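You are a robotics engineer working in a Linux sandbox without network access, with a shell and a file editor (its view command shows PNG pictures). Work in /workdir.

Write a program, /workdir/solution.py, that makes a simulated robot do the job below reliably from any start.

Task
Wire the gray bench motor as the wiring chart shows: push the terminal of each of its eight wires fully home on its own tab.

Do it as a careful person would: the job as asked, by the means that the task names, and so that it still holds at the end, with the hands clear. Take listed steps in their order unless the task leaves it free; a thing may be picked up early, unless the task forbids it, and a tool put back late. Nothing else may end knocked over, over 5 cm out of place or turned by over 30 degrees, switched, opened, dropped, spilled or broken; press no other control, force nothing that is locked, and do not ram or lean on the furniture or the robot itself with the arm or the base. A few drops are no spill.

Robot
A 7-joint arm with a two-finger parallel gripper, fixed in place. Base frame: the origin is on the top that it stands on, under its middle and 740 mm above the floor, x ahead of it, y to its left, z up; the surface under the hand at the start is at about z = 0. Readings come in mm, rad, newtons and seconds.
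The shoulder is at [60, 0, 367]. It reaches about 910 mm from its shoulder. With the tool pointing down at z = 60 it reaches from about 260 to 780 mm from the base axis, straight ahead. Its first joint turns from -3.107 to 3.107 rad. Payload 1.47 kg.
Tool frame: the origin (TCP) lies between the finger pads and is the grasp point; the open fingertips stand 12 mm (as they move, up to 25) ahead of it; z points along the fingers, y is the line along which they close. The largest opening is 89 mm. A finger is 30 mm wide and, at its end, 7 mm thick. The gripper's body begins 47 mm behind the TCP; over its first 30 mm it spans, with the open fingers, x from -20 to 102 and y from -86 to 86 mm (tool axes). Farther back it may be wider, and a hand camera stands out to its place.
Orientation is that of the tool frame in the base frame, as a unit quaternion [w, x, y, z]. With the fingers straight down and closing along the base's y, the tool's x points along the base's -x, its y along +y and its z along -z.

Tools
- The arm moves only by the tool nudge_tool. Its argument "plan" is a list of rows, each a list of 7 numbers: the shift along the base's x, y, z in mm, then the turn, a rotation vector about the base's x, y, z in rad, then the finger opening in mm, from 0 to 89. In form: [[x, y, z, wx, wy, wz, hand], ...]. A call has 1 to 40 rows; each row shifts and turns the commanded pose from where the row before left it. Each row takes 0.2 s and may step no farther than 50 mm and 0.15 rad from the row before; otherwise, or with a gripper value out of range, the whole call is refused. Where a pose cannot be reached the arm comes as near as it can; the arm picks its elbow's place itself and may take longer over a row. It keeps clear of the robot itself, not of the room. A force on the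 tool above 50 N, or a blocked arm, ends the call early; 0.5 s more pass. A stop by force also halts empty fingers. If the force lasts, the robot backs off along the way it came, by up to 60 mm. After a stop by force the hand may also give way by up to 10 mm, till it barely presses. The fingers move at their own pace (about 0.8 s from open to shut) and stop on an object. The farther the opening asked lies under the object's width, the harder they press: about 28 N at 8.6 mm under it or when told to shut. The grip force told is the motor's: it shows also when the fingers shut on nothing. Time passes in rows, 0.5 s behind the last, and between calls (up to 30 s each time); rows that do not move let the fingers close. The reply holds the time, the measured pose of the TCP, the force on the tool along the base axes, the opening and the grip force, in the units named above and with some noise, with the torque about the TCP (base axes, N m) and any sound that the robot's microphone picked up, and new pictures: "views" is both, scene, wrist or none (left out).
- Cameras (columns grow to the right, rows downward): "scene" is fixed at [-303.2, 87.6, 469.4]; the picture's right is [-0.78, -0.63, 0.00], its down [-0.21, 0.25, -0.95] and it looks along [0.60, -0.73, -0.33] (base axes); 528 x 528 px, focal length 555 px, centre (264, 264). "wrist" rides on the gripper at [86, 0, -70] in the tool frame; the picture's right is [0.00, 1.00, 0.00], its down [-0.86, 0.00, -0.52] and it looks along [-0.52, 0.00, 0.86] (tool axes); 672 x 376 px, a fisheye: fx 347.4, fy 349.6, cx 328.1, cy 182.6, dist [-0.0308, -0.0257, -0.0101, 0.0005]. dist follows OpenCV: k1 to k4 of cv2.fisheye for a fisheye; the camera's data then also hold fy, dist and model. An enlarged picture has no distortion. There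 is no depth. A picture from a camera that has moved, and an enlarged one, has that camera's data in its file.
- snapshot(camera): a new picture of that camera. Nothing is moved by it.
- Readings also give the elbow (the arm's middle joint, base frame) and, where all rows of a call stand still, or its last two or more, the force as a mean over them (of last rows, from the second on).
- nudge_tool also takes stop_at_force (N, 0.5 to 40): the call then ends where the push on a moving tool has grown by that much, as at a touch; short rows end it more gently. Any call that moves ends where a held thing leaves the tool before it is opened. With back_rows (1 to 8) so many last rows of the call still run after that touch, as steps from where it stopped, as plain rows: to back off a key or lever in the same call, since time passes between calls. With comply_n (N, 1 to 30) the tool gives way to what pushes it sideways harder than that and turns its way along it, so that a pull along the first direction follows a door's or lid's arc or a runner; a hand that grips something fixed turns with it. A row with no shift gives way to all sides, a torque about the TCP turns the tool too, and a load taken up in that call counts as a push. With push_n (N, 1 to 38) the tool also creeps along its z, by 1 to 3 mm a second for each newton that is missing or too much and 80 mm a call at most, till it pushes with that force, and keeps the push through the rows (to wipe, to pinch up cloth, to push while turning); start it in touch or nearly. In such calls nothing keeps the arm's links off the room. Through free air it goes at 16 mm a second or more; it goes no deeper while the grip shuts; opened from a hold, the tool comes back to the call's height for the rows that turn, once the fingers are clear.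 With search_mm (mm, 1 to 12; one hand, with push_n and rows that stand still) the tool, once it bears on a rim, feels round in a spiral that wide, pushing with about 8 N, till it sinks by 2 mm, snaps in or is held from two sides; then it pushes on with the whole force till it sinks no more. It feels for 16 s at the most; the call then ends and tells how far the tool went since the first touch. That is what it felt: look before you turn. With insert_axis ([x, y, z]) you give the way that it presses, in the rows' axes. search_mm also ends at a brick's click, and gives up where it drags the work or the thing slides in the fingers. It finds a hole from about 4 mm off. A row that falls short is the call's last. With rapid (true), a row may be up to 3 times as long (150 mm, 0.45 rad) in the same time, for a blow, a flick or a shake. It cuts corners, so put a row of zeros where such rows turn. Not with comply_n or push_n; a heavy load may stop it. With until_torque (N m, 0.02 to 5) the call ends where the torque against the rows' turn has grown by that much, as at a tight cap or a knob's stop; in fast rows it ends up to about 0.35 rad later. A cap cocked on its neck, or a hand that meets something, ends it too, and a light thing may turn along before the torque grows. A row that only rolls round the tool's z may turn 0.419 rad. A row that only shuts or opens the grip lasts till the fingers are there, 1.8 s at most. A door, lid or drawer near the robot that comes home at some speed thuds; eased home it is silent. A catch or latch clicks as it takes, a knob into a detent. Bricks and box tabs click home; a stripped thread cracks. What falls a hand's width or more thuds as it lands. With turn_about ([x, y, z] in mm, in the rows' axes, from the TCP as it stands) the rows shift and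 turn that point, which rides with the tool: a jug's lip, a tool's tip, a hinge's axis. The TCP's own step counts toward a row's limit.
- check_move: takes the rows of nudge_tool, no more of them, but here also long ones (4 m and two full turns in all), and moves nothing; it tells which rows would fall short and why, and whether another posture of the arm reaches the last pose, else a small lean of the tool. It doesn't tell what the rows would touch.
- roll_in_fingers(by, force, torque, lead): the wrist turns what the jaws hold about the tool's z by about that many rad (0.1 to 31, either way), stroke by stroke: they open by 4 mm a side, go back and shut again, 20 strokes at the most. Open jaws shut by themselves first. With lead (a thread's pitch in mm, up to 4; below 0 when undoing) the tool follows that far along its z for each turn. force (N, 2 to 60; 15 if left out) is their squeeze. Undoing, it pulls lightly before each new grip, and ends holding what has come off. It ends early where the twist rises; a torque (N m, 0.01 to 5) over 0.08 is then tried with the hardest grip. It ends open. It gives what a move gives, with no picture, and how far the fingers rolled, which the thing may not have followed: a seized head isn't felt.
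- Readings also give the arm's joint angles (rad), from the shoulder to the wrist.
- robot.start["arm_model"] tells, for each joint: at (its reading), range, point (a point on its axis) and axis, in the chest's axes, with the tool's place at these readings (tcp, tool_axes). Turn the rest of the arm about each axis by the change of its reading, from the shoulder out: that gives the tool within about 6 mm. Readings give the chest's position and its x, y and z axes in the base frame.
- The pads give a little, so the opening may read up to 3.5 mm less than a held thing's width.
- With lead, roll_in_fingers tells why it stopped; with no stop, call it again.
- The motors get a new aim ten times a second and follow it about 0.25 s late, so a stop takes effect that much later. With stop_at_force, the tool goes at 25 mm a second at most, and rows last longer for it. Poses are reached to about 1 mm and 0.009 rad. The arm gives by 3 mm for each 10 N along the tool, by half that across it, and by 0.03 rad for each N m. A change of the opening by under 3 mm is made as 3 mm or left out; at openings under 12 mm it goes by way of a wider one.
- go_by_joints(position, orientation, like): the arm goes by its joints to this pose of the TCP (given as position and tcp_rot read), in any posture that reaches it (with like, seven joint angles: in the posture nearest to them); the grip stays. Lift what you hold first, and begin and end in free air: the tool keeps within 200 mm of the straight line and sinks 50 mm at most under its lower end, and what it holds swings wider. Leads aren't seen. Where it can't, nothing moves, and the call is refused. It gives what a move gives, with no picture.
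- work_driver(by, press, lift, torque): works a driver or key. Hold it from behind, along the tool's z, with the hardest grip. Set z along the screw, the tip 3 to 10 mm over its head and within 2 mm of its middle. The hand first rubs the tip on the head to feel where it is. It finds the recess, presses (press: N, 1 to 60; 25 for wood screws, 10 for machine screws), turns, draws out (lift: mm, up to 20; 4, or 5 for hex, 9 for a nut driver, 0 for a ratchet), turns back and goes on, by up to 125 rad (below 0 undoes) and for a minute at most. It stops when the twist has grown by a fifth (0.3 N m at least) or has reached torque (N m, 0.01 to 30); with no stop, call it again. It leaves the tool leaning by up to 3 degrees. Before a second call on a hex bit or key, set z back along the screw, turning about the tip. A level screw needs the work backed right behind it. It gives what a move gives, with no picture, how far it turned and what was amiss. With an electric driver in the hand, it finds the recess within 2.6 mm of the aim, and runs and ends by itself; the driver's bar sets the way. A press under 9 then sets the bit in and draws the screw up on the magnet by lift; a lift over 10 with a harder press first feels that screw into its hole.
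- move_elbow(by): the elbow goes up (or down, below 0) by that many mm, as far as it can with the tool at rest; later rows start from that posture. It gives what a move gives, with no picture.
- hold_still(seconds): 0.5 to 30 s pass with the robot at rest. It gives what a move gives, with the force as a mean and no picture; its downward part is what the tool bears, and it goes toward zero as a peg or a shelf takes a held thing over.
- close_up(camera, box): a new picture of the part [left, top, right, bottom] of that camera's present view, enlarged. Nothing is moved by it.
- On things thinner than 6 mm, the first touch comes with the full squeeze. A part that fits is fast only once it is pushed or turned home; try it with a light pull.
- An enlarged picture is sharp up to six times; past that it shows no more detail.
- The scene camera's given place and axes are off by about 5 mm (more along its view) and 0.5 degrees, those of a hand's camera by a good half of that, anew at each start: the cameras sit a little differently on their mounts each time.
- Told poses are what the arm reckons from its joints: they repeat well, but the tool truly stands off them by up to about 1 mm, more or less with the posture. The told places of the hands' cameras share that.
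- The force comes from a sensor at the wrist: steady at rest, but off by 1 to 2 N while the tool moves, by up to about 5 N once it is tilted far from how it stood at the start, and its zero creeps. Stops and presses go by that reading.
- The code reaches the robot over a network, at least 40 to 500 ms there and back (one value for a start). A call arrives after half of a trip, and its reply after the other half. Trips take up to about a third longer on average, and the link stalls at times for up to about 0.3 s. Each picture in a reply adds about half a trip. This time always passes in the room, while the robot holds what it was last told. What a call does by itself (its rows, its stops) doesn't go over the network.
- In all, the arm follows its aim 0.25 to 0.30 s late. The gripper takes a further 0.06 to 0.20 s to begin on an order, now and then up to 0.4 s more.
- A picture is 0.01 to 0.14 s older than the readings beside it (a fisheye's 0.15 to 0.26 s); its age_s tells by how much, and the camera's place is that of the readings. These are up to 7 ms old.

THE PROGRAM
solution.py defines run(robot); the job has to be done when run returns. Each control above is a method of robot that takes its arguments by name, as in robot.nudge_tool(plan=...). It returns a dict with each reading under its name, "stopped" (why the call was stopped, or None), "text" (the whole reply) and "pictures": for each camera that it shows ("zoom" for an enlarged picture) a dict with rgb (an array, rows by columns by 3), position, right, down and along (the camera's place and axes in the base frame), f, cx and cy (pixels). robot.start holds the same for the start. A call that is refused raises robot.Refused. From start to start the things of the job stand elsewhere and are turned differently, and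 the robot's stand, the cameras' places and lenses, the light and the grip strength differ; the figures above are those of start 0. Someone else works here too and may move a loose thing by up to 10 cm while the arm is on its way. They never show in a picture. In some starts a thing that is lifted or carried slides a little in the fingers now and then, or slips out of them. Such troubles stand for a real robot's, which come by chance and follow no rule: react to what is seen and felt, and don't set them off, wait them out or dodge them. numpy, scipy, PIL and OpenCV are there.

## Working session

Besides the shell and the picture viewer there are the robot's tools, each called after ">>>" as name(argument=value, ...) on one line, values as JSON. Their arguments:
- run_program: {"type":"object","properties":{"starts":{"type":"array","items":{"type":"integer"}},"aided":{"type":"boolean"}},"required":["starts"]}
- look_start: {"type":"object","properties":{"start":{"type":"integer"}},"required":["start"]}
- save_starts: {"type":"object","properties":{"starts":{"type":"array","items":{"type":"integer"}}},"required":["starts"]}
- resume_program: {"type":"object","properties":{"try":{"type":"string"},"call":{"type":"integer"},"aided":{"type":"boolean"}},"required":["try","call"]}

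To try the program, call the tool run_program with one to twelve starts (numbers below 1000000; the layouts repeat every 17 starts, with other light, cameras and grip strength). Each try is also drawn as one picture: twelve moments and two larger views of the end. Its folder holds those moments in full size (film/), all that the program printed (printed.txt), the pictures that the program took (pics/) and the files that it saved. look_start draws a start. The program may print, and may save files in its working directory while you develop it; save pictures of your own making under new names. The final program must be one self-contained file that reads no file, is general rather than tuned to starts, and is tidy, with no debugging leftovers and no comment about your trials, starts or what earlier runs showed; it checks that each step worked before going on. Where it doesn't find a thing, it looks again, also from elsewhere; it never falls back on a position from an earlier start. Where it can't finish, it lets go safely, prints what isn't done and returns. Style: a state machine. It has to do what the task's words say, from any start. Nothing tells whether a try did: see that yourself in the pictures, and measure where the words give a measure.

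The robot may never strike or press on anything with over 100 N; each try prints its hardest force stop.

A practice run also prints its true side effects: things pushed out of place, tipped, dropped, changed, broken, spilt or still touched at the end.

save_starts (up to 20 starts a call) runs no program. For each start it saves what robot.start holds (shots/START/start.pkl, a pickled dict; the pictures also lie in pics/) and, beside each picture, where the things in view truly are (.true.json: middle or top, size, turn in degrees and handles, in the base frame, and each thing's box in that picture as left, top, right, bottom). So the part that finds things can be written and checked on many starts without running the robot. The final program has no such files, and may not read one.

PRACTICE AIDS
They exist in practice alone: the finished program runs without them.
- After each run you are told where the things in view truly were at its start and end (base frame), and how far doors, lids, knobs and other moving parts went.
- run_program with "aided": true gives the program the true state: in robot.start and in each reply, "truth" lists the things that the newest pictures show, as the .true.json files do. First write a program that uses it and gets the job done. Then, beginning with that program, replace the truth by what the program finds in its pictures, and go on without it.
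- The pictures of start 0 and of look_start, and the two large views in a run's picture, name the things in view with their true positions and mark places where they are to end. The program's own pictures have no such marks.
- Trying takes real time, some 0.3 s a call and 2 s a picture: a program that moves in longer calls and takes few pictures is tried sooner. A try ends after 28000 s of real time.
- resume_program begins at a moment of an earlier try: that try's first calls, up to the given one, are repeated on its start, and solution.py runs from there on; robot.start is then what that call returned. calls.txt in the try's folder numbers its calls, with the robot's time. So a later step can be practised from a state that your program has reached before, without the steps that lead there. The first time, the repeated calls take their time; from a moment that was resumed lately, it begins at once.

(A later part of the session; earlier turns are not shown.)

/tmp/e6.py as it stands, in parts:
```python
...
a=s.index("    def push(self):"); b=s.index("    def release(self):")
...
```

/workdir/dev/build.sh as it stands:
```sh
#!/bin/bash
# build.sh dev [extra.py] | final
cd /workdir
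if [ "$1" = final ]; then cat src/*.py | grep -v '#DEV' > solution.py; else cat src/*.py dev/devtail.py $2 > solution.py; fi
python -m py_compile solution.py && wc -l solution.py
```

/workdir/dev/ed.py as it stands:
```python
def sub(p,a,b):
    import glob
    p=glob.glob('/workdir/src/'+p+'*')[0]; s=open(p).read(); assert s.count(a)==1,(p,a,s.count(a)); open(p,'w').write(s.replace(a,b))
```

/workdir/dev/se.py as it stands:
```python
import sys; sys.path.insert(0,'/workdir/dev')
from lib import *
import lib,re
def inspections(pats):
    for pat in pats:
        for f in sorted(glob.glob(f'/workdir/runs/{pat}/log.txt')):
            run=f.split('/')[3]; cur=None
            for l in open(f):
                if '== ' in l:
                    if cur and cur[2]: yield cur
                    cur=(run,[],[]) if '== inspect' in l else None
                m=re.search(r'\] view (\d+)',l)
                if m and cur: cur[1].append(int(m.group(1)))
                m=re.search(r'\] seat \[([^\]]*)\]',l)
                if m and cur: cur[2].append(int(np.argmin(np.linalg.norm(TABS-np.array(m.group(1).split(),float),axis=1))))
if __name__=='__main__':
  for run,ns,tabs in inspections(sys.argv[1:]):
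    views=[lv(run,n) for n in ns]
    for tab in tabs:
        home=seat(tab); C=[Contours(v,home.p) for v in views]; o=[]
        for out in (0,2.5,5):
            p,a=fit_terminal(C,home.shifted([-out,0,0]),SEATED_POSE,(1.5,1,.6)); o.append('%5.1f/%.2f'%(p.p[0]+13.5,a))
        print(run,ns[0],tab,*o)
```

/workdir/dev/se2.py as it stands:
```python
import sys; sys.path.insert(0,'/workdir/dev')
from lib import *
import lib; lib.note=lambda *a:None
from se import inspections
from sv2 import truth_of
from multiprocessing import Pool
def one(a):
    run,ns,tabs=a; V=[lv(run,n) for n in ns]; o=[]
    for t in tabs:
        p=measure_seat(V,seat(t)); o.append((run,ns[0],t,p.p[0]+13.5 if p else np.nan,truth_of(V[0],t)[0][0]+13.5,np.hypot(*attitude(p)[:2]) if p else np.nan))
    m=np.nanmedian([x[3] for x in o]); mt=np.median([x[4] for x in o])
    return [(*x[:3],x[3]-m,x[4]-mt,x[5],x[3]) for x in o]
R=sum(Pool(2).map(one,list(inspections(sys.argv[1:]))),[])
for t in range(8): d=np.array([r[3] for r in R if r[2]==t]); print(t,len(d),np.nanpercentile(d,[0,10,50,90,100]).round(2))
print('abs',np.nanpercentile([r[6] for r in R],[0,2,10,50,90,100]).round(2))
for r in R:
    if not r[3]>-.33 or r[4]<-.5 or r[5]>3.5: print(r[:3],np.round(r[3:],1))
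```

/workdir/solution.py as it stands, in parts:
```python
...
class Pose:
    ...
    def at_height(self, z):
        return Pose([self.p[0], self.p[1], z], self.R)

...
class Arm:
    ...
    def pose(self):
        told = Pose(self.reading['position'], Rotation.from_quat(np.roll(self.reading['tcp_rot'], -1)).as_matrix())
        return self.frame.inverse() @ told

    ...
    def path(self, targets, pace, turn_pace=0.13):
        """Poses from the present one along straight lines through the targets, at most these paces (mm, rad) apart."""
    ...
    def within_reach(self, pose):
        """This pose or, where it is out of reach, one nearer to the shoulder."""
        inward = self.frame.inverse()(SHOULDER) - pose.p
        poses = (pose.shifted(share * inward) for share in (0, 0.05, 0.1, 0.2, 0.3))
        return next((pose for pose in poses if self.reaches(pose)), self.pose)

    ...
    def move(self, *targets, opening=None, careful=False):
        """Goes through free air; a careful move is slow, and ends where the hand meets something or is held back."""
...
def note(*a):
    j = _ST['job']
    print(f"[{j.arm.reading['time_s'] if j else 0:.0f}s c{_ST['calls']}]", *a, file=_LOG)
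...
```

```bash
cd /workdir; cat src/40_terminals.py src/50_plan.py src/60_arm.py src/90_run.py
```

```text
# ---------------------------------------------------------------- finding terminals and wires

class Contours:
    """The edges in one view, whatever their colours."""

    def __init__(self, view, near):
        self.view, self.scale = view, view.scale(near)
        self.figure = 1.6 * np.log(cv2.GaussianBlur(view.rgb.astype(np.float32), (0, 0), 1.2) + 25)

    def edges(self, pose, reach):
        """The terminal's outline in its own frame, its normals, and where and how sharply the picture has it."""
        points, normals = outline(self.view, [pose(SLEEVE), pose(BARREL)], self.view.hand(), 0.6 * self.scale)
        pixels, slope = falling_edges(self.figure, self.view.project(points), normals, reach * self.scale)
        return pose.inverse()(points), normals / self.scale, pixels, slope > 0.035

    def agreement(self, pose):
        """The share of the terminal's outline that is in the picture."""
        points, _, pixels, sharp = self.edges(pose, 1.0)
        close = np.linalg.norm(self.view.project(pose(points)) - pixels, axis=1) < 1.0 + 0.3 * self.scale
        return (close & sharp).sum() / max(len(close), 40)


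class SeatedContours(Contours):
    """The edges of a terminal on its tab, without those of its mouth, which the tab's plate would confuse."""

    def edges(self, pose, reach):
        edges = super().edges(pose, reach)
        return [part[edges[0][:, 0] < HALF_LENGTH - 1] for part in edges]


class Silhouette(Contours):
    """The pixels of one colour in one view."""

    def __init__(self, view, near, palette, tab):
        super().__init__(view, near)
        own, foreign = palette.masks(view, tab, self.scale)
        self.mask = cv2.GaussianBlur(own.astype(np.float32), (0, 0), 1.0)
        self.foreign = cv2.morphologyEx(foreign, cv2.MORPH_OPEN, disc(0.7 * self.scale))
        # The shaded sides of a dark thing show no colour, so its outline is taken from the brightness.
        self.figure = view.rgb[..., 1].astype(np.float32) / -90 if tab in palette.dark else self.mask

    def edges(self, pose, reach):
        """The outline as far as no other wire hides it."""
        edges = super().edges(pose, reach)
        shown = sample(self.foreign, self.view.project(pose(edges[0]))) < 0.5
        return [part[shown] for part in edges]

    def agreement(self, pose):
        """The share of the terminal's outline that is in the picture, times the share that has its colour."""
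        inside = pose([[x, y, 0] for x in (1, 4, 7, 10) for y in (-2, 2)] + [[x, 0, 0] for x in (-8, -5)])
        colour = sample(np.maximum(self.mask, 0.6 * self.foreign), self.view.project(inside))
        return super().agreement(pose) * colour.mean()


# How far a fit may go from its guess: shifts, then turns (rad), along the terminal's own axes.
ANY_POSE = np.array([20, 20, 20, 1.0, 1.0, 1.0])
LYING_POSE = np.array([20, 20, 0.02, 0.002, 0.002, 1.0])
RAISED_POSE = np.array([20, 20, 0.05, 0.02, 0.05, 1.0])
SEATED_POSE = np.array([3, 1, 1, 0.02, 0.2, 0.2])


def fit_terminal(silhouettes, guess, spread, reaches=(3.0, 2.0, 1.2, 0.8)):
    """The pose near the guess that fits the silhouettes best, and how well it agrees with them (0 to 1)."""
    unknowns, spread = np.zeros(7), np.r_[spread, 0.7]
    for reach in reaches:
        edges = [silhouette.edges(guess.varied(unknowns), reach) for silhouette in silhouettes]

        def residuals(values):
            back = guess.varied(values).inverse()
            misses = [edge_misses(seen.view, back @ seen.view.camera, *edge)[sharp] + values[6] / seen.scale
                      for seen, (*edge, sharp) in zip(silhouettes, edges)]
            return np.r_[softened(np.concatenate(misses), reach / 4), 0.5 * values / spread]
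        unknowns = least_squares(residuals, unknowns, x_scale=[1, 1, 1, 0.1, 0.1, 0.1, 1], max_nfev=12).x
    pose = guess.varied(unknowns)
    return pose, float(np.mean([silhouette.agreement(pose) for silhouette in silhouettes]))


def lying(place, heading):
    """The pose of a terminal flat on the table."""
    return Pose([place[0], place[1], HALF_HEIGHT], turn('z', heading))


def attitude(terminal):
    """A terminal's heading, the rise of its mouth, and its roll; upside down is as good as upright."""
    heading, dip, roll = Rotation.from_matrix(terminal.R).as_euler('ZYX', degrees=True)
    return heading, -dip, wrapped(2 * roll) / 2


def is_flat(terminal):
    """Whether a fitted pose differs from lying flat by no more than the fit's noise."""
    _, rise, roll = attitude(terminal)
    return abs(rise) < 4.5 and abs(roll) < 12 and terminal.p[2] < HALF_HEIGHT + 2.6


class Survey:
    """What lies on a stretch of bench: the places that have one colour in all of several views."""

    STEP = 2.0
    # Points that a terminal with the start of its wire covers, and points beside it that stay free.
    COVERED = [[x, y, 0] for x in (0, 5, 11) for y in (-3.5, 3.5)] + [[x, 0, 0] for x in range(-21, -2, 3)]
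    FREE = [[x, y, 0] for x in (-12, -8) for y in (-6.5, 6.5)] + [[x, y, 0] for x in (18, 21) for y in (-3, 0, 3)]

    def __init__(self, views, palette, region):
        self.views, self.palette = views, palette
        spans = [np.arange(low, high, self.STEP) for low, high in zip(region[0], [*region[-1][:2], 106])]
        self.grid = np.stack(np.meshgrid(*spans, indexing='ij'), -1) + self.STEP / 2
        colours, sightings = np.full(self.grid.shape[:3], 255, np.uint8), 0
        for view in views:
            masks = [palette.masks(view, tab, view.scale(region.mean(0)))[0] for tab in range(len(TABS))]
            bits = sum(cv2.dilate(mask, disc(1)) << tab for tab, mask in enumerate(masks))
            bits[view.covered(view.hand() + [corners(box) for box in MOTOR_BOXES], 6)] = 255
            pixels = np.clip(view.project(self.grid) + 1, 0, [view.width + 1, view.height + 1]).astype(int)
            bits = np.pad(bits, 1, constant_values=255)[pixels[..., 1], pixels[..., 0]]
            colours, sightings = colours & bits, sightings + (bits != 255)
        self.filled = [((colours >> tab) & 1 == 1) & (sightings >= 2) for tab in range(len(TABS))]
        self.points = [self.grid[filled] for filled in self.filled]

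    def narrow(self, view):
        """Drops the places that a further view shows to be empty."""
        shown = (self.palette.labels(view) != Palette.TABLE) | view.covered(view.hand(), 6)
        self.points = [points[sample(shown, view.project(points), 1.0) > 0] for points in self.points]

    def terminal(self, tab):
        """The pose of the loose terminal of this tab's colour, or None, and how well the pictures agree with it."""
        bulk = ndimage.uniform_filter(self.filled[tab].astype(np.float32), (5, 5, 3))
        best, best_agreement = None, 0.0
        for _ in range(4):
            if bulk.max() < 0.5:
                break
            thickest = self.grid[np.unravel_index(bulk.argmax(), bulk.shape)]
            lump = np.linalg.norm(self.grid - thickest, axis=-1) < 12
            sleeve = self.grid[lump & (bulk > 0.85 * bulk.max())].mean(0)
            bulk[lump] = 0
            silhouettes = [Silhouette(view, sleeve, self.palette, tab) for view in self.views]
            for guess, spread, handicap in self._guesses(silhouettes, sleeve):
                pose, agreement = fit_terminal(silhouettes, guess, spread)
                if 0.35 < agreement < 0.6:
                    pose, agreement = max((fit_terminal(silhouettes, pose @ Pose([slide, 0, 0]), spread)
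                                           for slide in (-3.5, 0, 3.5)), key=lambda fit: fit[1])
                handicap += 0.001 * abs(attitude(pose)[2])
                if agreement > max(0.4 + handicap / 3, best_agreement + handicap):
                    best, best_agreement = pose, agreement - handicap
                if best_agreement > 0.72:
                    return best, best_agreement
        return best, best_agreement

    def _guesses(self, silhouettes, sleeve):
        """Rough poses of a terminal whose sleeve is about here, each with the freedom and handicap of its fit."""
        def likeliest(places, pitches):
            turns = [turn('z', heading) @ turn('y', pitch) for heading in range(0, 360, 10) for pitch in pitches]
            poses = [Pose(place, R) @ Pose([-5, 0, 0]) for place in places for R in turns]
            points = np.array([pose(self.COVERED + self.FREE) for pose in poses])
            shown = sum(sample(silhouette.mask, silhouette.view.project(points)) for silhouette in silhouettes)
            return poses[int(np.argmax(shown @ np.r_[np.ones(len(self.COVERED)), -np.ones(len(self.FREE))]))]

        if sleeve[2] < 10:
            yield likeliest(lattice((-6, 6, -6, 6, 0, 0), 3) + [*sleeve[:2], HALF_HEIGHT], [0]), LYING_POSE, 0.0
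        raised = likeliest(lattice((-3, 3, -3, 3, 0, 0), 3) + sleeve, [0, -25, 25, 50, 75])
        for roll in (0, 60, -60):
            yield raised @ Pose(R=turn('x', roll)), ANY_POSE, 0.2

    def refine(self, tab, terminal, view):
        """A terminal's pose from a further, closer view, or None if it is no longer there."""
        silhouettes = [Silhouette(seen, terminal.p, self.palette, tab) for seen in (*self.views, view)]
        free, free_overall = fit_terminal(silhouettes, terminal, ANY_POSE)
        flat, flat_overall = fit_terminal(silhouettes, lying(free.p, attitude(free)[0]), LYING_POSE)
        pose, agreement = fit_terminal(silhouettes[-1:], flat, LYING_POSE)
        raised, raised_agreement = fit_terminal(silhouettes[-1:], free, RAISED_POSE)
        note('close look', pose.p, np.round(attitude(pose)[0], 1), pose.p - terminal.p, np.round([agreement, flat_overall], 2), 'free', raised.p, np.round(attitude(raised)), np.round([raised_agreement, free_overall], 2))  #DEV
        if not is_flat(free) and raised_agreement + free_overall / 2 > agreement + flat_overall / 2 + 0.03:
            pose, agreement = raised, raised_agreement
        return pose if agreement > 0.4 else None


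def cross_edges(from_behind):
    """Four points on each of the edges that run across a terminal, as far as they are seen from this end."""
    def line(x, z, places=(-4, -1.5, 1.5, 4)):
        return [[x, y, z] for y in places]

    def rim(*angles):
        return [turn('x', angle) @ [-HALF_LENGTH, 0, 3.2] for angle in angles]
    edges = [line(HALF_LENGTH, HALF_HEIGHT), line(2.5, HALF_HEIGHT), rim(-45, -30, 30, 45)]
    if from_behind:
        return edges + [line(-2.5, -3.1, (-4.2, -3.7, 3.7, 4.2)), rim(130, 145, 215, 230)]
    return edges + [line(HALF_LENGTH, -HALF_HEIGHT), line(-2.1, HALF_HEIGHT)]


def apparent_size(view, terminal):
    """How many times as wide a terminal's barrel looks as it would at this pose."""
    contours = Contours(view, terminal.p)
    flanks = view.project(terminal([[[x, y, 0] for x in np.linspace(-12.5, -8, 12)] for y in (-3.14, 3.14)]))
    across = flanks[1] - flanks[0]
    right, left = (falling_edges(contours.figure, flank, unit(across), 0.8 * contours.scale)[0] for flank in flanks)
    return np.median(np.linalg.norm(left - right, axis=1) / np.linalg.norm(across, axis=1))


def measure_hold(view, hold):
    """How a terminal that should be at this pose in the tool frame really sits there, or None if it is not seen.

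    Between the flat pads it slides, and swivels about the place where they pinch it. A slight roll is left out of
    the result, since the terminal rights itself when it is pushed.
    """
    guess = view.tool @ hold
    scale = view.scale(guess.p)
    slopes = ndimage.gaussian_filter(np.log(view.rgb + 20.0), (0.15 * scale, 0.15 * scale, 0), order=(1, 0, 0))
    sharpness = np.linalg.norm(slopes, axis=2) * scale
    sharpness = sharpness ** 2 / (sharpness ** 2 + 0.3 ** 2)
    marks = np.reshape(cross_edges(guess.inverse()(view.camera.p)[0] < 0), (-1, 3))
    plain = lattice((4.5, 12, -3, 3, HALF_HEIGHT, HALF_HEIGHT), 1.5)
    slides, fits = lattice((-8, 8, 0, 0, -2, 2), 0.25) * [1, 1, 2], []
    for pitch, roll in itertools.product(range(-40, 41, 2), (0, -5, 5, -10, 10, -20, 20, -32, 32, -45, 45)):
        rolled = Pose([-1, 0, 0], turn('y', pitch) @ turn('x', roll)) @ Pose([1, 0, 0])
        swivel = rolled @ Pose(R=turn('x', -np.clip(roll, -10, 10)))
        shown, stray = (sample(sharpness, view.project(guess(rolled(points) + slides[:, None]))).mean(1)
                        for points in (marks, plain))
        scores = shown - 0.5 * stray - abs(slides) @ [0.01, 0, 0.05] - 0.004 * (abs(pitch) + abs(roll))
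        fits.append((scores.max(), shown[scores.argmax()], swivel.shifted(slides[scores.argmax()])))
    _, agreement, change = max(fits, key=lambda fit: fit[0])
    note('agreement', round(agreement, 2), change.p, np.round(attitude(change)[1:]))  #DEV
    found = hold @ change
    backward, sight = found.p[0] - hold.p[0], found.p - view.tool.inverse()(view.camera.p)
    if backward > 1.2:
        # A slide toward the fingertips looks like one backward, except that it makes the terminal look smaller.
        farther = 1 / apparent_size(view, view.tool @ found) - 1
        found = found.shifted(sight * np.clip(farther, 0, backward / -sight[0]))
    return found if agreement > 0.52 else None


def measure_seat(views, home):
    """The pose of a terminal that should sit at home on its tab, or None if it is not there."""
    contours = [SeatedContours(view, home.p) for view in views]
    mouth, best, best_agreement = Pose([HALF_LENGTH, 0, 0]), None, 0.42
    for yaw, pitch in itertools.product((0, -9, 9), repeat=2):
        for out in (0, 2.5, 5):
            guess = home @ mouth @ Pose([-out, 0, 0], turn('z', yaw) @ turn('y', pitch)) @ mouth.inverse()
            pose, agreement = fit_terminal(contours, guess, SEATED_POSE, (1.5, 1.0, 0.6))
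            if agreement > best_agreement + 0.02:
                best, best_agreement = pose, agreement
        if best_agreement > 0.7:
            break
    note('seat', home.p, best and (best.p - home.p, np.round(attitude(best), 1)), round(best_agreement, 2))  #DEV
    return best


# ---------------------------------------------------------------- planning grasps

HOLD_DEPTH = 22.3       # from the TCP down to the axis of a held terminal
FLOOR_GAP = 0.4         # under the fingertips while they shut
CLEARANCE = 2.0
HANGING = 7.5           # a wire above this height passes over a terminal that lies flat
SHUT = 1.5
APPROACH = 130.0        # the hand comes and goes this far along its fingers
CLEAR_HEIGHT = 185.0    # of the TCP, for moving about over wires and motor

TERMINAL_POINTS = np.vstack([lattice((-2.5, HALF_LENGTH, -HALF_WIDTH, HALF_WIDTH, -HALF_HEIGHT, HALF_HEIGHT), 7),
                             lattice((-HALF_LENGTH, -6, -2.7, 2.7, -2.7, 2.7), 6)])
MOTOR_POINTS = np.vstack([*(TAB_BLADE + foot for foot in TABS),
                          lattice((0, 0, -62, 72, 43, 125), 7), lattice((5, 5, -105, 105, 25, 132), 7),
                          lattice((25, 25, -130, 130, 0, 140), 10), lattice((50, 140, -130, 130, 163, 163), 20)])
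< truncated lines 261-400 >
...t(parts).argmax(), gaps, np.inf))
    steps = np.floor(dijkstra(links, indices=start) / 6)
    return np.array([np.median(wire[steps == step], axis=0) for step in np.unique(steps[np.isfinite(steps)])[::-1]])


def wire_grasps(wire):
    """Holds on the outer half of a wire, by which its terminal can be drawn out from where the hand has no room."""
    line = middle_line(wire) if len(wire) else []
    for step in range(6, min(len(line) // 2 + 2, 17)):
        along = unit(line[step - 2] - line[step + 2])
        for reverse, tilt in itertools.product((0, 180), (0, 12, -12, 24, -24)) if abs(along[2]) < 0.75 else ():
            tool = Pose(line[step], facing(bearing(along) + reverse, tilt)) @ Pose([0, 0, 7 - fingertip(17)])
            tool = tool.shifted([0, 0, max(FLOOR_GAP - finger_height(tool, 17), 0)])
            cost = 4 * step + 0.6 * abs(tilt) + 30 * abs(along[2])
            yield Grasp('wire', tool, 17.0, tool.inverse() @ Pose(line[step]), cost)


def covered_area(local, x_range, y_range):
    """How many square mm of a strip on both sides of the x axis have a point above or below them."""
    x, y = local[:, 0], abs(local[:, 1])
    cells = local[(x > x_range[0]) & (x < x_range[1]) & (y >= y_range[0]) & (y < y_range[1]), :2] // 2
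    return 4.0 * len(np.unique(cells @ [1, 1000]))


def crowding(grasp, own, foreign):
    """The cost of the wire that would get under the fingers or between them, or has to be swept aside."""
    half, back = grasp.opening / 2, grasp.tool.inverse()
    hanging, low = back(foreign[foreign[:, 2] > HANGING]), back(foreign[foreign[:, 2] <= HANGING])
    cost = 0.1 * covered_area(hanging, (-15, 15), (0, 16))
    if grasp.kind == 'wire':
        local = back(foreign)
        cost += 0.5 * covered_area(local[local[:, 2] < fingertip(grasp.opening) + 2], (-16, 16), (0, half + 8))
    if grasp.kind == 'sides':
        cost += 0.4 * covered_area(np.vstack([back(own), low]), (-15, 15), (half, half + 7))
        cost += 1.5 * covered_area(low, (-15, 15), (0, half - 1))
    return cost


def sidestep(tool, loops, points, length, width):
    """The pose near this one, on its level and no closer to the motor, that has the least wire hanging round it."""
    hanging, points, options = tool.inverse()(loops), points[points[:, 2] > 2 * HALF_HEIGHT + 1], [(np.inf, tool)]
    for shift in lattice((-42, 0, -36, 36, 0, 0), 6):
        if min(clearance(tool.shifted(share * shift), 11, points) for share in (0.5, 1)) > CLEARANCE or not shift.any():
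            under = covered_area(hanging - shift @ tool.R, (-length / 2, length / 2), (0, width / 2))
            options.append((under + np.hypot(0.5 * shift[0], shift[1]), tool.shifted(shift)))
    return min(options, key=lambda option: option[0])[1]


def sweep(grasp, terminal, loops, points):
    """Where the shut fingers start and end to push hanging wires off a terminal, or None if none hang over it.

    They only ever push toward the motor, which puts no pull on the terminals that are plugged in.
    """
    if covered_area(grasp.tool.inverse()(loops), (-17, 17), (0, grasp.opening / 2 + 8)) < 20:
        return None
    rise = terminal(SLEEVE)[:, 2].max() + 1.2 - finger_height(grasp.tool, 2 * HALF_WIDTH)
    end = grasp.tool @ Pose([0, 0, rise / grasp.tool.R[2, 2]])
    return sidestep(end, loops, points, 36, 22), end


def near(points, place, radius):
    return points[np.linalg.norm(points[:, :2] - place[:2], axis=1) < radius]


def under_loops(terminal):
    """How deep a terminal and the room to take it reach in under the wires of the lower row."""
    spots = terminal([[HALF_LENGTH, 0, 0], [3, 13, 0], [3, -13, 0], [-22, 13, 0], [-22, -13, 0]])
    return max(cv2.pointPolygonTest(UNDER_LOOPS, (x, y), True) for x, y, _ in spots.tolist())


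def lies_free(terminal, tab, points, leans=(0,)):
    """Whether the hand has room to take a terminal for plugging it in."""
    ways = [(True, 21.0), (False, 21.0)] if is_upper(tab) else [(False, 25.5)]
    return any(clearance(side_tool(terminal, 0, lean, *way), 17, points) > CLEARANCE for lean in leans for way in ways)


def laying_tool(terminal, hold, opening):
    """The tool's pose for laying a held terminal down like this, as nearly as the hand can lean."""
    tool = terminal @ hold.inverse()
    excess = max(np.arccos(np.clip(-tool.R[2, 2], -1, 1)) - np.radians(40), 0)
    R = Rotation.from_rotvec(unit(np.cross(tool.R[:, 2], [0, 0, -1])) * excess).as_matrix() @ tool.R
    tool = Pose(terminal.p - R @ hold.p, R)
    lowest = min(finger_height(tool, opening) - FLOOR_GAP, (tool @ hold)(TERMINAL_POINTS)[:, 2].min())
    return tool.shifted([0, 0, -lowest])


def resting_places(terminal, own, foreign, others, extra_cost):
    """Poses in which a terminal may lie free of wires and other terminals, the best first."""
    own = np.vstack([own, terminal.p])
    root = own[root_of(own)]
    detours = np.linalg.norm(own - root, axis=1) + np.linalg.norm(own - terminal.p, axis=1)
    span = np.linalg.norm(terminal.p - root)
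    reach = max(np.clip(0.85 * np.percentile(detours, 95), span, span + 25), 112)
    heading, spots = attitude(terminal)[0], []
    for place in lattice((-220, -40, -150, 150, 0, 0), 6):
        way = np.linalg.norm(place[:2] - terminal.p[:2])
        if np.linalg.norm(place - root) < reach and (way < 100 or np.linalg.norm(place - root) < 130):
            # A wire swings about its root and takes the terminal part of the way round with it.
            natural = heading + 0.55 * wrapped(bearing(place - root) - bearing(terminal.p - root))
            wires, terminals = near(foreign, place, 40), near(others, place, 62)
            for swing in (0, 25, -25):
                pose = lying(place, natural + swing)
                local, back = pose.inverse()(wires), pose.inverse()(terminals)
                cost = (way + 0.8 * abs(swing) + extra_cost(pose) + covered_area(local, (-28, 16), (0, 9))
                        + 0.2 * covered_area(local, (-30, 20), (9, 19)) + covered_area(back, (-60, -14), (0, 8)))
                spots.append((cost, pose))
    return [pose for _, pose in sorted(spots, key=lambda spot: spot[0])]


# ---------------------------------------------------------------- the arm

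SHOULDER = np.array([60.0, 0.0, 367.0])


class Blocked(Exception):
    """A move through free air did not arrive."""


class Arm:
    """The robot's controls and readings in a frame of choice."""

    def __init__(self, robot):
        self.robot, self.reading = robot, robot.start
        self.frame, self.mount = Pose(), np.zeros(6)
        self.opening = 89.0
        self.lens = robot.snapshot(camera='wrist')['pictures']['wrist']
        self.eye = self.pose.inverse() @ self.told_camera(self.lens)
        self.eye_readings = [self.eye.p]

    # -- readings

    @staticmethod
    def told_camera(picture):
        return Pose(picture['position'], Rotation.from_matrix(
            np.stack([picture['right'], picture['down'], picture['along']], 1)).as_matrix())

    @property
    def pose(self):
        told = Pose(self.reading['position'], Rotation.from_quat(np.roll(self.reading['tcp_rot'], -1)).as_matrix())
        return self.frame.inverse() @ told

    @property
    def force(self):
        return np.asarray(self.reading.get('mean force', self.reading['ft_force'])) @ self.frame.R

    @property
    def width(self):
        return self.reading['width']

    def is_at(self, target):
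        return (np.linalg.norm(self.pose.p - target.p) < 4
                and np.linalg.norm(turn_between(self.pose.R, target.R)) < 0.06)

    def twist(self, pose):
        """About the angle that the last joint has with the tool at this pose."""
        placed = self.frame @ pose
        return wrapped(180 + bearing(placed.p - SHOULDER) - bearing(-placed.R[:, 0]))

    # -- moves

    def path(self, targets, pace, turn_pace=0.13):
        """Poses from the present one along straight lines through the targets, at most these paces (mm, rad) apart."""
        poses, twist = [self.pose], np.degrees(self.reading['joint angles'][-1])
        for target in targets:
            start = poses[-1]
            swing = wrapped(bearing(target.R[:, 0]) - bearing(start.R[:, 0]), twist - self.twist(target))
            twist = self.twist(target)
            lean = turn_between(start.R, turn('z', -swing) @ target.R)
            angle = abs(np.radians(swing)) + np.linalg.norm(lean)
            count = int(max(np.linalg.norm(target.p - start.p) / pace, angle / turn_pace)) + 1
            poses += [Pose(start.p + (target.p - start.p) * share,
                           turn('z', swing * share) @ Rotation.from_rotvec(lean * share).as_matrix() @ start.R)
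                      for share in np.arange(1, count + 1) / count]
        return poses

    def rows(self, poses):
        return [np.r_[self.frame.R @ (b.p - a.p), self.frame.R @ turn_between(a.R, b.R), self.opening].tolist()
                for a, b in zip(poses, poses[1:])]

    def reaches(self, *targets):
        """Whether the joints would let the tool go through these poses."""
        reply = self.robot.check_move(plan=self.rows(self.path(targets, 150, 0.6)))
        if 'would fall short' in reply: note('unreachable', targets[-1].p, reply['text'][:170])  #DEV
        return 'would fall short' not in reply

    def within_reach(self, pose):
        """This pose or, where it is out of reach, one nearer to the shoulder."""
        inward = self.frame.inverse()(SHOULDER) - pose.p
        poses = (pose.shifted(share * inward) for share in (0, 0.05, 0.1, 0.2, 0.3))
        return next((pose for pose in poses if self.reaches(pose)), self.pose)

    def first_in_reach(self, tools):
        """The first of these poses to which the hand can come down and from which it can leave, or None."""
        barred = []
        for tool in tools:
            if all(np.linalg.norm(tool.p - other.p) + 300 * np.linalg.norm(turn_between(tool.R, other.R)) > 20
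                   for other in barred):
                low, high = way_out(tool)
                if self.reaches(high, low, tool, low, high):
                    return tool
                barred.append(tool)
            if len(barred) > 12:
                break
        return None

    def follow(self, poses, **options):
        """Steps the commanded pose as from the first pose through the others; returns why it stopped."""
        rows = self.rows(poses)
        for first in range(0, len(rows), 40):
            self.reading = self.robot.nudge_tool(plan=rows[first:first + 40], **options)
            if self.reading['stopped'] or 'out of reach' in self.reading['text']:
                break
        return self.reading['stopped']

    def move(self, *targets, opening=None, careful=False):
        """Goes through free air; a careful move is slow, and ends where the hand meets something or is held back."""
        self.opening = self.opening if opening is None else float(opening)
        pace, options = (5.0, {'stop_at_force': 6}) if careful else (30.0, {})
        for _ in range(3):
            stopped = self.follow(self.path(targets, pace), **options)
            if stopped:
                raise Blocked(stopped)
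            if self.is_at(targets[-1]):
                return
            self.rest()
            note('short', self.pose.p, targets[-1].p)  #DEV
            nearest = int(np.argmin([np.linalg.norm(target.p - self.pose.p) for target in targets]))
            targets = targets[nearest:]
        raise Blocked('the arm fell short of its aim')

    def feel(self, target, force, pace=4.0):
        """Goes slowly toward the target; returns whether it met something on the way."""
        return bool(self.follow(self.path([target], pace), stop_at_force=force))

    def nudge(self, shift, pace=2.0, rotation=(0, 0, 0)):
        """Shifts and turns (rad) the commanded pose, also while the tool bears on something."""
        count = int(max(np.linalg.norm(shift) / pace, np.linalg.norm(rotation) / 0.1)) + 1
        return self.follow([Pose().varied(np.r_[shift, rotation] * k / count) for k in range(count + 1)])

    def grip(self, opening):
        self.opening = min(opening, 89.0)
        self.nudge((0, 0, 0))

    def rest(self):
        self.reading = self.robot.hold_still(seconds=0.5)

    def raise_elbow(self):
        """Undoes the sideways drift of the elbow, which uses up the range of the joints. Needs free air."""
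        joints = self.reading['joint angles']
        if abs(joints[2]) > 0.45:
            placed = self.frame @ self.pose
            like = [np.radians(bearing(placed.p - SHOULDER)), joints[1], 0, joints[3], 0, joints[5],
                    np.radians(self.twist(self.pose))]
            with contextlib.suppress(self.robot.Refused):
                self.reading = self.robot.go_by_joints(position=placed.p.tolist(), like=np.array(like).tolist(),
                                                       orientation=list(self.reading['tcp_rot']))
            note('elbow', joints, self.reading['joint angles'], self.pose.p)  #DEV

    # -- pictures

    def view(self, picture):
        camera = self.frame.inverse() @ self.told_camera(picture).varied(self.mount)
        return View(picture, camera, self.pose, self.width)

    def as_told(self, view):
        """The view in the base frame, without the correction of the camera's mount."""
        camera = self.frame @ view.camera @ Pose().varied(self.mount).inverse()
        return View(view.picture, camera, self.frame @ view.tool, view.opening)

    def look(self, points):
        """An enlarged wrist picture that holds these points, taken with the arm at rest."""
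        self.rest()
        return self.zoom(self.pose.inverse()(points))

    def zoom(self, points):
        """An enlarged wrist picture that holds these points of the tool frame."""
        whole = View(self.lens, self.eye.varied(self.mount))
        pixels, size = whole.project(points), np.array([whole.width, whole.height])
        half = np.clip(np.ptp(pixels, axis=0).max() / 2, 45, 200)
        middle = np.clip((pixels.min(0) + pixels.max(0)) / 2, [half, 30], size - [half, 30])
        reach = np.minimum(half, np.minimum(middle, size - middle))
        box = [int(value) for value in (*(middle - reach), *(middle + reach))]
        picture = self.robot.close_up(camera='wrist', box=box)['pictures']['zoom']
        # The places of camera and tool are each told with noise of their own, though the two are one body.
        camera, tool = self.frame.inverse() @ self.told_camera(picture), self.pose
        self.eye_readings.append(tool.inverse()(camera.p))
        gap = camera.p - tool(np.mean(self.eye_readings, axis=0))
        return View(picture, camera.shifted(-gap / 2).varied(self.mount), tool.shifted(gap / 2), self.width)

    def look_from(self, pose, points):
        self.move(self.within_reach(pose), opening=89.0)
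        return self.look(points)


def run(robot):
    Job(robot).run()
```

```bash
cd /workdir; sed -n 15,160p src/50_plan.py
```

```text
                          lattice((25, 25, -130, 130, 0, 140), 10), lattice((50, 140, -130, 130, 163, 163), 20)])
# The part of the bench over which the wires of the lower row hang once they are plugged in.
UNDER_LOOPS = np.array([(0, 45), (-42, 43), (-70, 35), (-95, 19), (-118, -2), (-129, -33), (-129, -65), (-117, -97),
                        (-86, -128), (-45, -135), (0, -90)], np.float32)


@dataclass
class Grasp:
    """Where the hand shuts to take a terminal."""
    kind: str               # 'sides', 'ends' or 'wire'
    tool: Pose
    opening: float
    hold: Pose              # what is held, in the tool frame, once the fingers are shut
    cost: float

    def fits(self, width):
        """Whether fingers that stop at this width hold what they should."""
        if self.kind == 'wire':
            return 0.6 < width < 12
        return abs(width - np.ptp(self.hold(TERMINAL_POINTS)[:, 1])) < 2.2


def is_upper(tab):
    return bool(TABS[tab, 2] > TABS[0, 2])


def seat(tab):
    """The pose of a terminal that is fully home on this tab."""
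    return Pose(TABS[tab] - [HALF_LENGTH, 0, 0])


def obstacles(terminals):
    return np.vstack([MOTOR_POINTS, *(terminal(TERMINAL_POINTS) for terminal in terminals)])


def clearance(tool, opening, points, approach=APPROACH):
    """The least distance from these points to the hand, which comes in that far along its fingers."""
    boxes = hand_boxes(opening)
    local = tool.inverse()(points)[:, None]
    gaps = np.maximum(boxes[:, 0::2] - [0, 0, approach] - local, local - boxes[:, 1::2])
    return float(np.sqrt((np.maximum(gaps, 0) ** 2).sum(2).min()))


def plugging_tool(tab, hold, points):
    """The tool's pose with a terminal that it holds like this fully home, or None if the hand has no room there.

    To gain room the hand may lean a little, since the terminal then swivels between the pads.
    """
    pivot, options = Pose([HALF_LENGTH - 9, 0, 0]), []
    for pitch in (0, -2, -4, -6, -9, -12, 3, 6, 9, 12):
        tool = seat(tab) @ pivot @ Pose(R=turn('y', pitch)) @ pivot.inverse() @ hold.inverse()
        room = clearance(tool, 14, points, 0)
        if room > 1 and tool.R[2, 2] < -0.75:
            options.append((abs(pitch) + 2.5 * max(3.5 - room, 0), tool))
    return min(options, key=lambda option: option[0])[1] if options else None


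def reseating_tool(tab, points):
    """The tool's pose for taking a terminal that is on its tab, or None if the hand has no room there."""
    tool = Pose(seat(tab).p + [-12, 0, HOLD_DEPTH], facing(0))
    return tool if clearance(tool, 19, points) > 0.5 else None


def way_out(tool):
    """The two poses by which the hand leaves from among the wires, and in reverse comes there."""
    above = tool @ Pose([0, 0, -APPROACH])
    return tool @ Pose([0, 0, -62]), Pose(above.p, facing(bearing(-tool.R[:, 0]))).at_height(CLEAR_HEIGHT)


def raised_to(tool, height):
    """The pose after backing off along the fingers, and then going straight up to at least this height."""
    clear = tool @ Pose([0, 0, -np.clip(height - tool.p[2], 12, 40)])
    return clear.at_height(max(height, clear.p[2]))


def finger_height(tool, opening):
    """The height of the fingers' lowest corner."""
    return min(tool(corners(box))[:, 2].min() for box in hand_boxes(opening)[:4])


def upright(terminal):
    """The same terminal with the upper one of its two flat sides as its top."""
    return terminal if terminal.R[2, 2] >= 0 else terminal @ Pose(R=turn('x', 180))


def side_tool(terminal, pitch, lean, reverse, stick_out, opening=17.0, aside=0.0):
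    """The tool's pose for holding a terminal by its sides, with the camera behind it or, reversed, ahead of it."""
    heading, rise, _ = attitude(terminal)
    R = turn('z', heading) @ turn('y', -rise) @ turn('x', lean) @ turn('y', rise - pitch) @ facing(180 * reverse)
    slant = np.clip(abs(rise - pitch) / 30, 0, 1)
    pinch = HALF_LENGTH - stick_out + slant * (stick_out - HALF_LENGTH + 1)
    along = (HALF_LENGTH - stick_out - pinch) * (0.75 if reverse else -0.75)
    tool = Pose(terminal([pinch, 0, 0]), R) @ Pose([along, aside, -HOLD_DEPTH + 3 * slant])
    return tool @ Pose([0, 0, max(FLOOR_GAP - finger_height(tool, opening), 0) / R[2, 2]])


def side_grasps(terminal, stick_outs, pitches=()):
    """Holds by the sides in which the mouth is that far ahead of the TCP; leaning, they reach closer to the motor."""
    _, rise, roll = attitude(terminal)
    pitches = {*pitches, *(round(float(np.clip(rise * share, -30, 30))) for share in (0, 0.5, 1))}
    leans = {0, -4, 4, -7, 7} | {round(float(np.clip(roll, -limit, limit))) for limit in (15, 25, 90)}
    for pitch, lean, reverse, stick_out in itertools.product(pitches, leans, (False, True), stick_outs):
        # The pads turn the terminal onto its nearest pair of faces.
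        faces = 90 * round((roll - lean) / 110)
        skew, held = abs(roll - lean - faces), facing(180 * reverse).T @ turn('y', pitch - rise) @ turn('x', faces)
        for opening, aside in ((17, 0), (14, 0), (19, 2), (19, -2)):
            opening += 2 * (skew > 15)
            tool = side_tool(terminal, pitch, lean, reverse, stick_out, opening, aside)
            seen = (tool.inverse() @ terminal).shifted([0, aside, 0])
            pinched = seen([[1, y, z] for y in (-HALF_WIDTH, HALF_WIDTH) for z in (-HALF_HEIGHT, HALF_HEIGHT)])
            bite = fingertip(2 * HALF_WIDTH) - np.sort(pinched[:, 2])[1]
            if bite > 2.6 and tool.R[2, 2] < -0.8:
                cost = (8 * max(6 - bite, 0) + max(skew, 3 * skew - 16) + abs(faces) + abs(rise - pitch)
                        + 3 * abs(opening - 17) + 8 * stick_outs.index(stick_out))
                yield Grasp('sides', tool, opening, Pose(seen.p, held), cost)


def end_grasps(terminal):
    """Holds from mouth to barrel, just above the wire; tilted back, they reach right up to the motor."""
    heading, rise, _ = attitude(terminal)
    pinch = terminal.p - [0, 0, 1.1 + HALF_LENGTH * abs(terminal.R[2, 0])]
    for yaw in (heading + 90, heading - 90) if abs(rise) < 20 else ():
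        for tilt, along in ((3, 0), (-4, -7), (12, 10), (18, 10.5), (24, 11), (30, 11), (-12, -10)):
            R = facing(yaw, tilt)
            tool = Pose(pinch - R @ [along, 0, fingertip(2 * HALF_LENGTH)], R)
            tool = tool.shifted([0, 0, max(0.2 - finger_height(tool, 2 * HALF_LENGTH), 0)])
            yield Grasp('ends', tool, 35.0, tool.inverse() @ upright(terminal), 50 + 0.6 * abs(tilt))


def root_of(wire):
    """The index of the point at which a wire comes out of the motor."""
    return int(np.argmax(wire[:, 0] - abs(wire[:, 2] - 40)))


def middle_line(wire):
    """Points along the middle of a wire, about 6 mm apart, from its end as far as it is seen back to its root."""
    tree = cKDTree(wire)
    links = tree.sparse_distance_matrix(tree, 14)
    parts = connected_components(links)[1]
    gaps = np.linalg.norm(wire - wire[root_of(wire)], axis=1)
    start = np.argmin(np.where(parts == np.bincount(parts).argmax(), gaps, np.inf))
    steps = np.floor(dijkstra(links, indices=start) / 6)
    return np.array([np.median(wire[steps == step], axis=0) for step in np.unique(steps[np.isfinite(steps)])[::-1]])


def wire_grasps(wire):
```

```bash
cd /workdir; for d in runs/036*; do echo $d $(grep -c '== reseat' $d/log.txt) reseat, $(grep -c '== unplug' $d/log.txt) unplug, $(grep -c BLOCKED $d/log.txt) blocked, $(grep -c '== set_down' $d/log.txt) setdown, $(grep -c '== push' $d/log.txt) push, $(grep -c '== approach' $d/log.txt) approach,  $(grep -c '== draw_out' $d/log.txt) draw; done; python dev/se2.py '036*' | tail -30; grep -h BLOCKED runs/036*/log.txt
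```

```text
runs/036_start100 0 reseat, 0 unplug, 0 blocked, 2 setdown, 8 push, 10 approach, 0 draw
runs/036_start101 0 reseat, 0 unplug, 0 blocked, 4 setdown, 8 push, 12 approach, 0 draw
runs/036_start102 0 reseat, 0 unplug, 0 blocked, 1 setdown, 8 push, 9 approach, 0 draw
runs/036_start103 0 reseat, 0 unplug, 0 blocked, 0 setdown, 8 push, 8 approach, 0 draw
runs/036_start104 0 reseat, 0 unplug, 0 blocked, 3 setdown, 8 push, 11 approach, 0 draw
runs/036_start105 0 reseat, 0 unplug, 0 blocked, 1 setdown, 8 push, 9 approach, 0 draw
runs/036_start106 0 reseat, 0 unplug, 0 blocked, 2 setdown, 8 push, 10 approach, 0 draw
runs/036_start107 0 reseat, 0 unplug, 0 blocked, 0 setdown, 8 push, 8 approach, 0 draw
runs/036_start108 0 reseat, 0 unplug, 0 blocked, 4 setdown, 8 push, 13 approach, 0 draw
runs/036_start109 0 reseat, 0 unplug, 0 blocked, 0 setdown, 8 push, 8 approach, 0 draw
runs/036_start110 0 reseat, 0 unplug, 0 blocked, 1 setdown, 8 push, 9 approach, 0 draw
runs/036_start111 0 reseat, 0 unplug, 0 blocked, 3 setdown, 8 push, 11 approach, 0 draw
0 24 [-0.04  0.    0.05  0.21  0.36]
1 24 [-0.3  -0.25 -0.1  -0.03 -0.02]
2 24 [-0.31 -0.23 -0.16 -0.06 -0.02]
3 24 [-0.08  0.03  0.14  0.26  0.46]
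4 12 [-0.25 -0.15 -0.09 -0.04 -0.03]
5 12 [-0.13 -0.05  0.07  0.21  0.24]
6 12 [-0.12 -0.04  0.09  0.17  0.18]
7 12 [-0.02 -0.    0.07  0.14  0.26]
abs [-0.74 -0.52 -0.28 -0.    0.27  0.53]
```

```bash
cd /workdir; dev/build.sh final; grep -n 'note(\|dev_\|DEV\|pickle\|open(' solution.py; awk 'length>120{print FILENAME": "FNR": "length}' solution.py; python -m pyflakes solution.py 2>&1 | head; python - <<'E'
import ast,re,collections
s=open('solution.py').read(); t=ast.parse(s)
names=collections.Counter(re.findall(r'[A-Za-z_]\w*',s))
for n in ast.walk(t):
    if isinstance(n,(ast.FunctionDef,ast.ClassDef)) and names[n.name]<2: print('unused def',n.name)
    if isinstance(n,ast.Name) and isinstance(n.ctx,ast.Store) and names[n.id]<2: print('unused name',n.id,n.lineno)
    if isinstance(n,ast.Attribute) and isinstance(n.ctx,ast.Store) and names[n.attr]<2: print('unused attr',n.attr)
for f in ast.walk(t):
    if isinstance(f,ast.FunctionDef):
        st={n.id for n in ast.walk(f) if isinstance(n,ast.Name) and isinstance(n.ctx,ast.Store)}|{a.arg for a in f.args.args}
        ld={n.id for n in ast.walk(f) if isinstance(n,ast.Name) and isinstance(n.ctx,ast.Load)}
        u=st-ld-{'_','self'}
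        if u: print(f.name,u)
E
grep -n '#' solution.py | cut -c1-170
```

```text
1676 solution.py
python3.13: No module named pyflakes
unused def __call__
unused def __matmul__
read_swatches {'count'}
22:# ---------------------------------------------------------------- geometry
87:# ---------------------------------------------------------------- the shapes of motor, terminal and hand
89:# Feet of the tabs in the chart's order: the lower row from the left, then the upper row from the left.
99:# A terminal's frame lies at its middle, with x toward its mouth and y across its width.
127:# ---------------------------------------------------------------- cameras
249:# ---------------------------------------------------------------- finding the motor
307:    # Expected sizes of the unknowns: frame shift and turn, mount shift and turn, swelling of outlines.
387:# ---------------------------------------------------------------- the chart and its colours
447:        # The blurred rim of a vivid thing looks like one of the dull colours.
461:# ---------------------------------------------------------------- finding terminals and wires
499:        # The shaded sides of a dark thing show no colour, so its outline is taken from the brightness.
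515:# How far a fit may go from its guess: shifts, then turns (rad), along the terminal's own axes.
559:    # Points that a terminal with the start of its wire covers, and points beside it that stay free.
681:        # A slide toward the fingertips looks like one backward, except that it makes the terminal look smaller.
702:# ---------------------------------------------------------------- planning grasps
704:HOLD_DEPTH = 22.3       # from the TCP down to the axis of a held terminal
705:FLOOR_GAP = 0.4         # under the fingertips while they shut
707:HANGING = 7.5           # a wire above this height passes over a terminal that lies flat
709:APPROACH = 130.0        # the hand comes and goes this far along its fingers
710:CLEAR_HEIGHT = 185.0    # of the TCP, for moving about over wires and motor
717:# The part of the bench over which the wires of the lower row hang once they are plugged in.
725:    kind: str               # 'sides', 'ends' or 'wire'
728:    hold: Pose              # what is held, in the tool frame, once the fingers are shut
818:        # The pads turn the terminal onto its nearest pair of faces.
953:            # A wire swings about its root and takes the terminal part of the way round with it.
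965:# ---------------------------------------------------------------- the arm
985:    # -- readings
1014:    # -- moves
1111:    # -- pictures
1136:        # The places of camera and tool are each told with noise of their own, though the two are one body.
1147:# ---------------------------------------------------------------- the job
1165:WIRING_ORDER = [2, 3, 1, 0, 5, 4, 6, 7]       # the lower row first, and in each row the inner wires first
1166:PLUG, MOVE, FETCH = 'plug in', 'lay elsewhere', 'draw out by its wire'      # what a terminal is taken for
1173:PUSH_STEP = np.array([3.5, 0, 0.7])           # it rises, since the arm sags as it pushes
1187:        self.seated = set()         # the tabs onto which a terminal was pushed
1188:        self.inspected = set()      # those that were looked at afterward
1189:        self.confirmed = set()      # those that were then seen to be fully home
1190:        self.carried = set()        # the tabs whose wire was taken over the others and not laid back
1191:        self.loose = {}             # tab: pose of its terminal, as last seen
1192:        self.tries = Counter()      # tab: times that the hand went for its terminal
1193:        self.moves = Counter()      # tab: times that its terminal was laid down elsewhere
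1194:        self.jams = Counter()       # tab: times that its terminal did not go on
1195:        self.reseats = Counter()    # tab: times that its terminal was pushed once more
1196:        self.failures = Counter()   # (tab, kind of grasp): failures since the terminal was last moved
1197:        self.grasps = {}            # tab: the grasp by which its terminal was last taken off the table
1234:    # -- getting to know the bench
1313:    # -- choosing a terminal
1399:            # A terminal that is hard to take is not put off, since the other wires would shut it in.
1420:    # -- taking it
1474:            # Bearing down a little keeps the wire from lifting a finger over the barrel.
1512:            # The wire's spring turns the terminal and draws it back a little when it is let go.
1553:    # -- plugging it in
1580:            # Far from the motor the wire has no slack for going straight up.
1632:    # -- checking the work
```

```bash
cd /workdir; python - <<'E'
import sys; sys.path.insert(0,'dev')
from ed import sub
sub('30', "    count, labels, stats, middles = cv2", "    _, labels, stats, middles = cv2")
sub('70', "TRAVEL_HEIGHT = 450.0\n", "TRAVEL_HEIGHT = 450.0\nPARKING_HEIGHT = 320.0\n")
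sub('70', """            except (Blocked, self.robot.Refused, GiveUp) as trouble:
                note('BLOCKED', trouble)  #DEV
""", """            except Exception as trouble:        # whatever it is, the hand must not stay shut on a wire
                note('BLOCKED', trouble if isinstance(trouble, (Blocked, GiveUp)) else _tb.format_exc())  #DEV
                print(f'The step {state.__name__} did not work: {trouble}')
""")
sub('70', """                    print(f'Stopping: {trouble}')
""", "")
sub('70', """            with contextlib.suppress(Blocked, self.robot.Refused):
                step()
        return self.report
""", """            with contextlib.suppress(Exception):
                step()
        return self.stand_clear

    def stand_clear(self):
        arm = self.arm
        with contextlib.suppress(Blocked, self.robot.Refused):
            arm.move(arm.within_reach(arm.pose.at_height(max(arm.pose.p[2], PARKING_HEIGHT))), careful=True)
        return self.report
""")
sub('70', "        return self.survey if self.due else self.report\n", "        return self.survey if self.due else self.stand_clear\n")
E
dev/build.sh final; sed -n '/    def run(self)/,/getting to know/p' solution.py; cp solution.py dev/final_037.py
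```

```text
1683 solution.py
    def run(self):
        state, hitches = self.find_motor, 0
        while state:
            try:
                state = state()
            except Exception as trouble:        # whatever it is, the hand must not stay shut on a wire
                print(f'The step {state.__name__} did not work: {trouble}')
                hitches += 1
                if isinstance(trouble, GiveUp) or hitches > HITCHES or self.palette is None:
                    state = self.give_up
                elif not self.holding or state == self.put_back:
                    state = self.let_go
                else:
                    state = self.put_back if state == self.set_down else self.set_down

    @property
    def holding(self):
        return self.hold is not None and self.arm.width > self.arm.opening + 2.5

    def give_up(self):
        for step in [self.set_down] * self.holding + [self.let_go, self.withdraw]:
                step()
        return self.stand_clear

    def stand_clear(self):
        arm = self.arm
        with contextlib.suppress(Blocked, self.robot.Refused):
            arm.move(arm.within_reach(arm.pose.at_height(max(arm.pose.p[2], PARKING_HEIGHT))), careful=True)
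        return self.report

    def report(self):
        for tab, name in enumerate(TAB_NAMES):
            if tab not in self.seated:
                print(f'Not done: the {name} tab has no wire.')
            elif tab not in self.confirmed:
                print(f'Not sure: the terminal on the {name} tab was not seen to be fully home.')
        if len(self.confirmed) == len(TABS):
            print('All eight terminals are home.')

    # -- getting to know the bench
```

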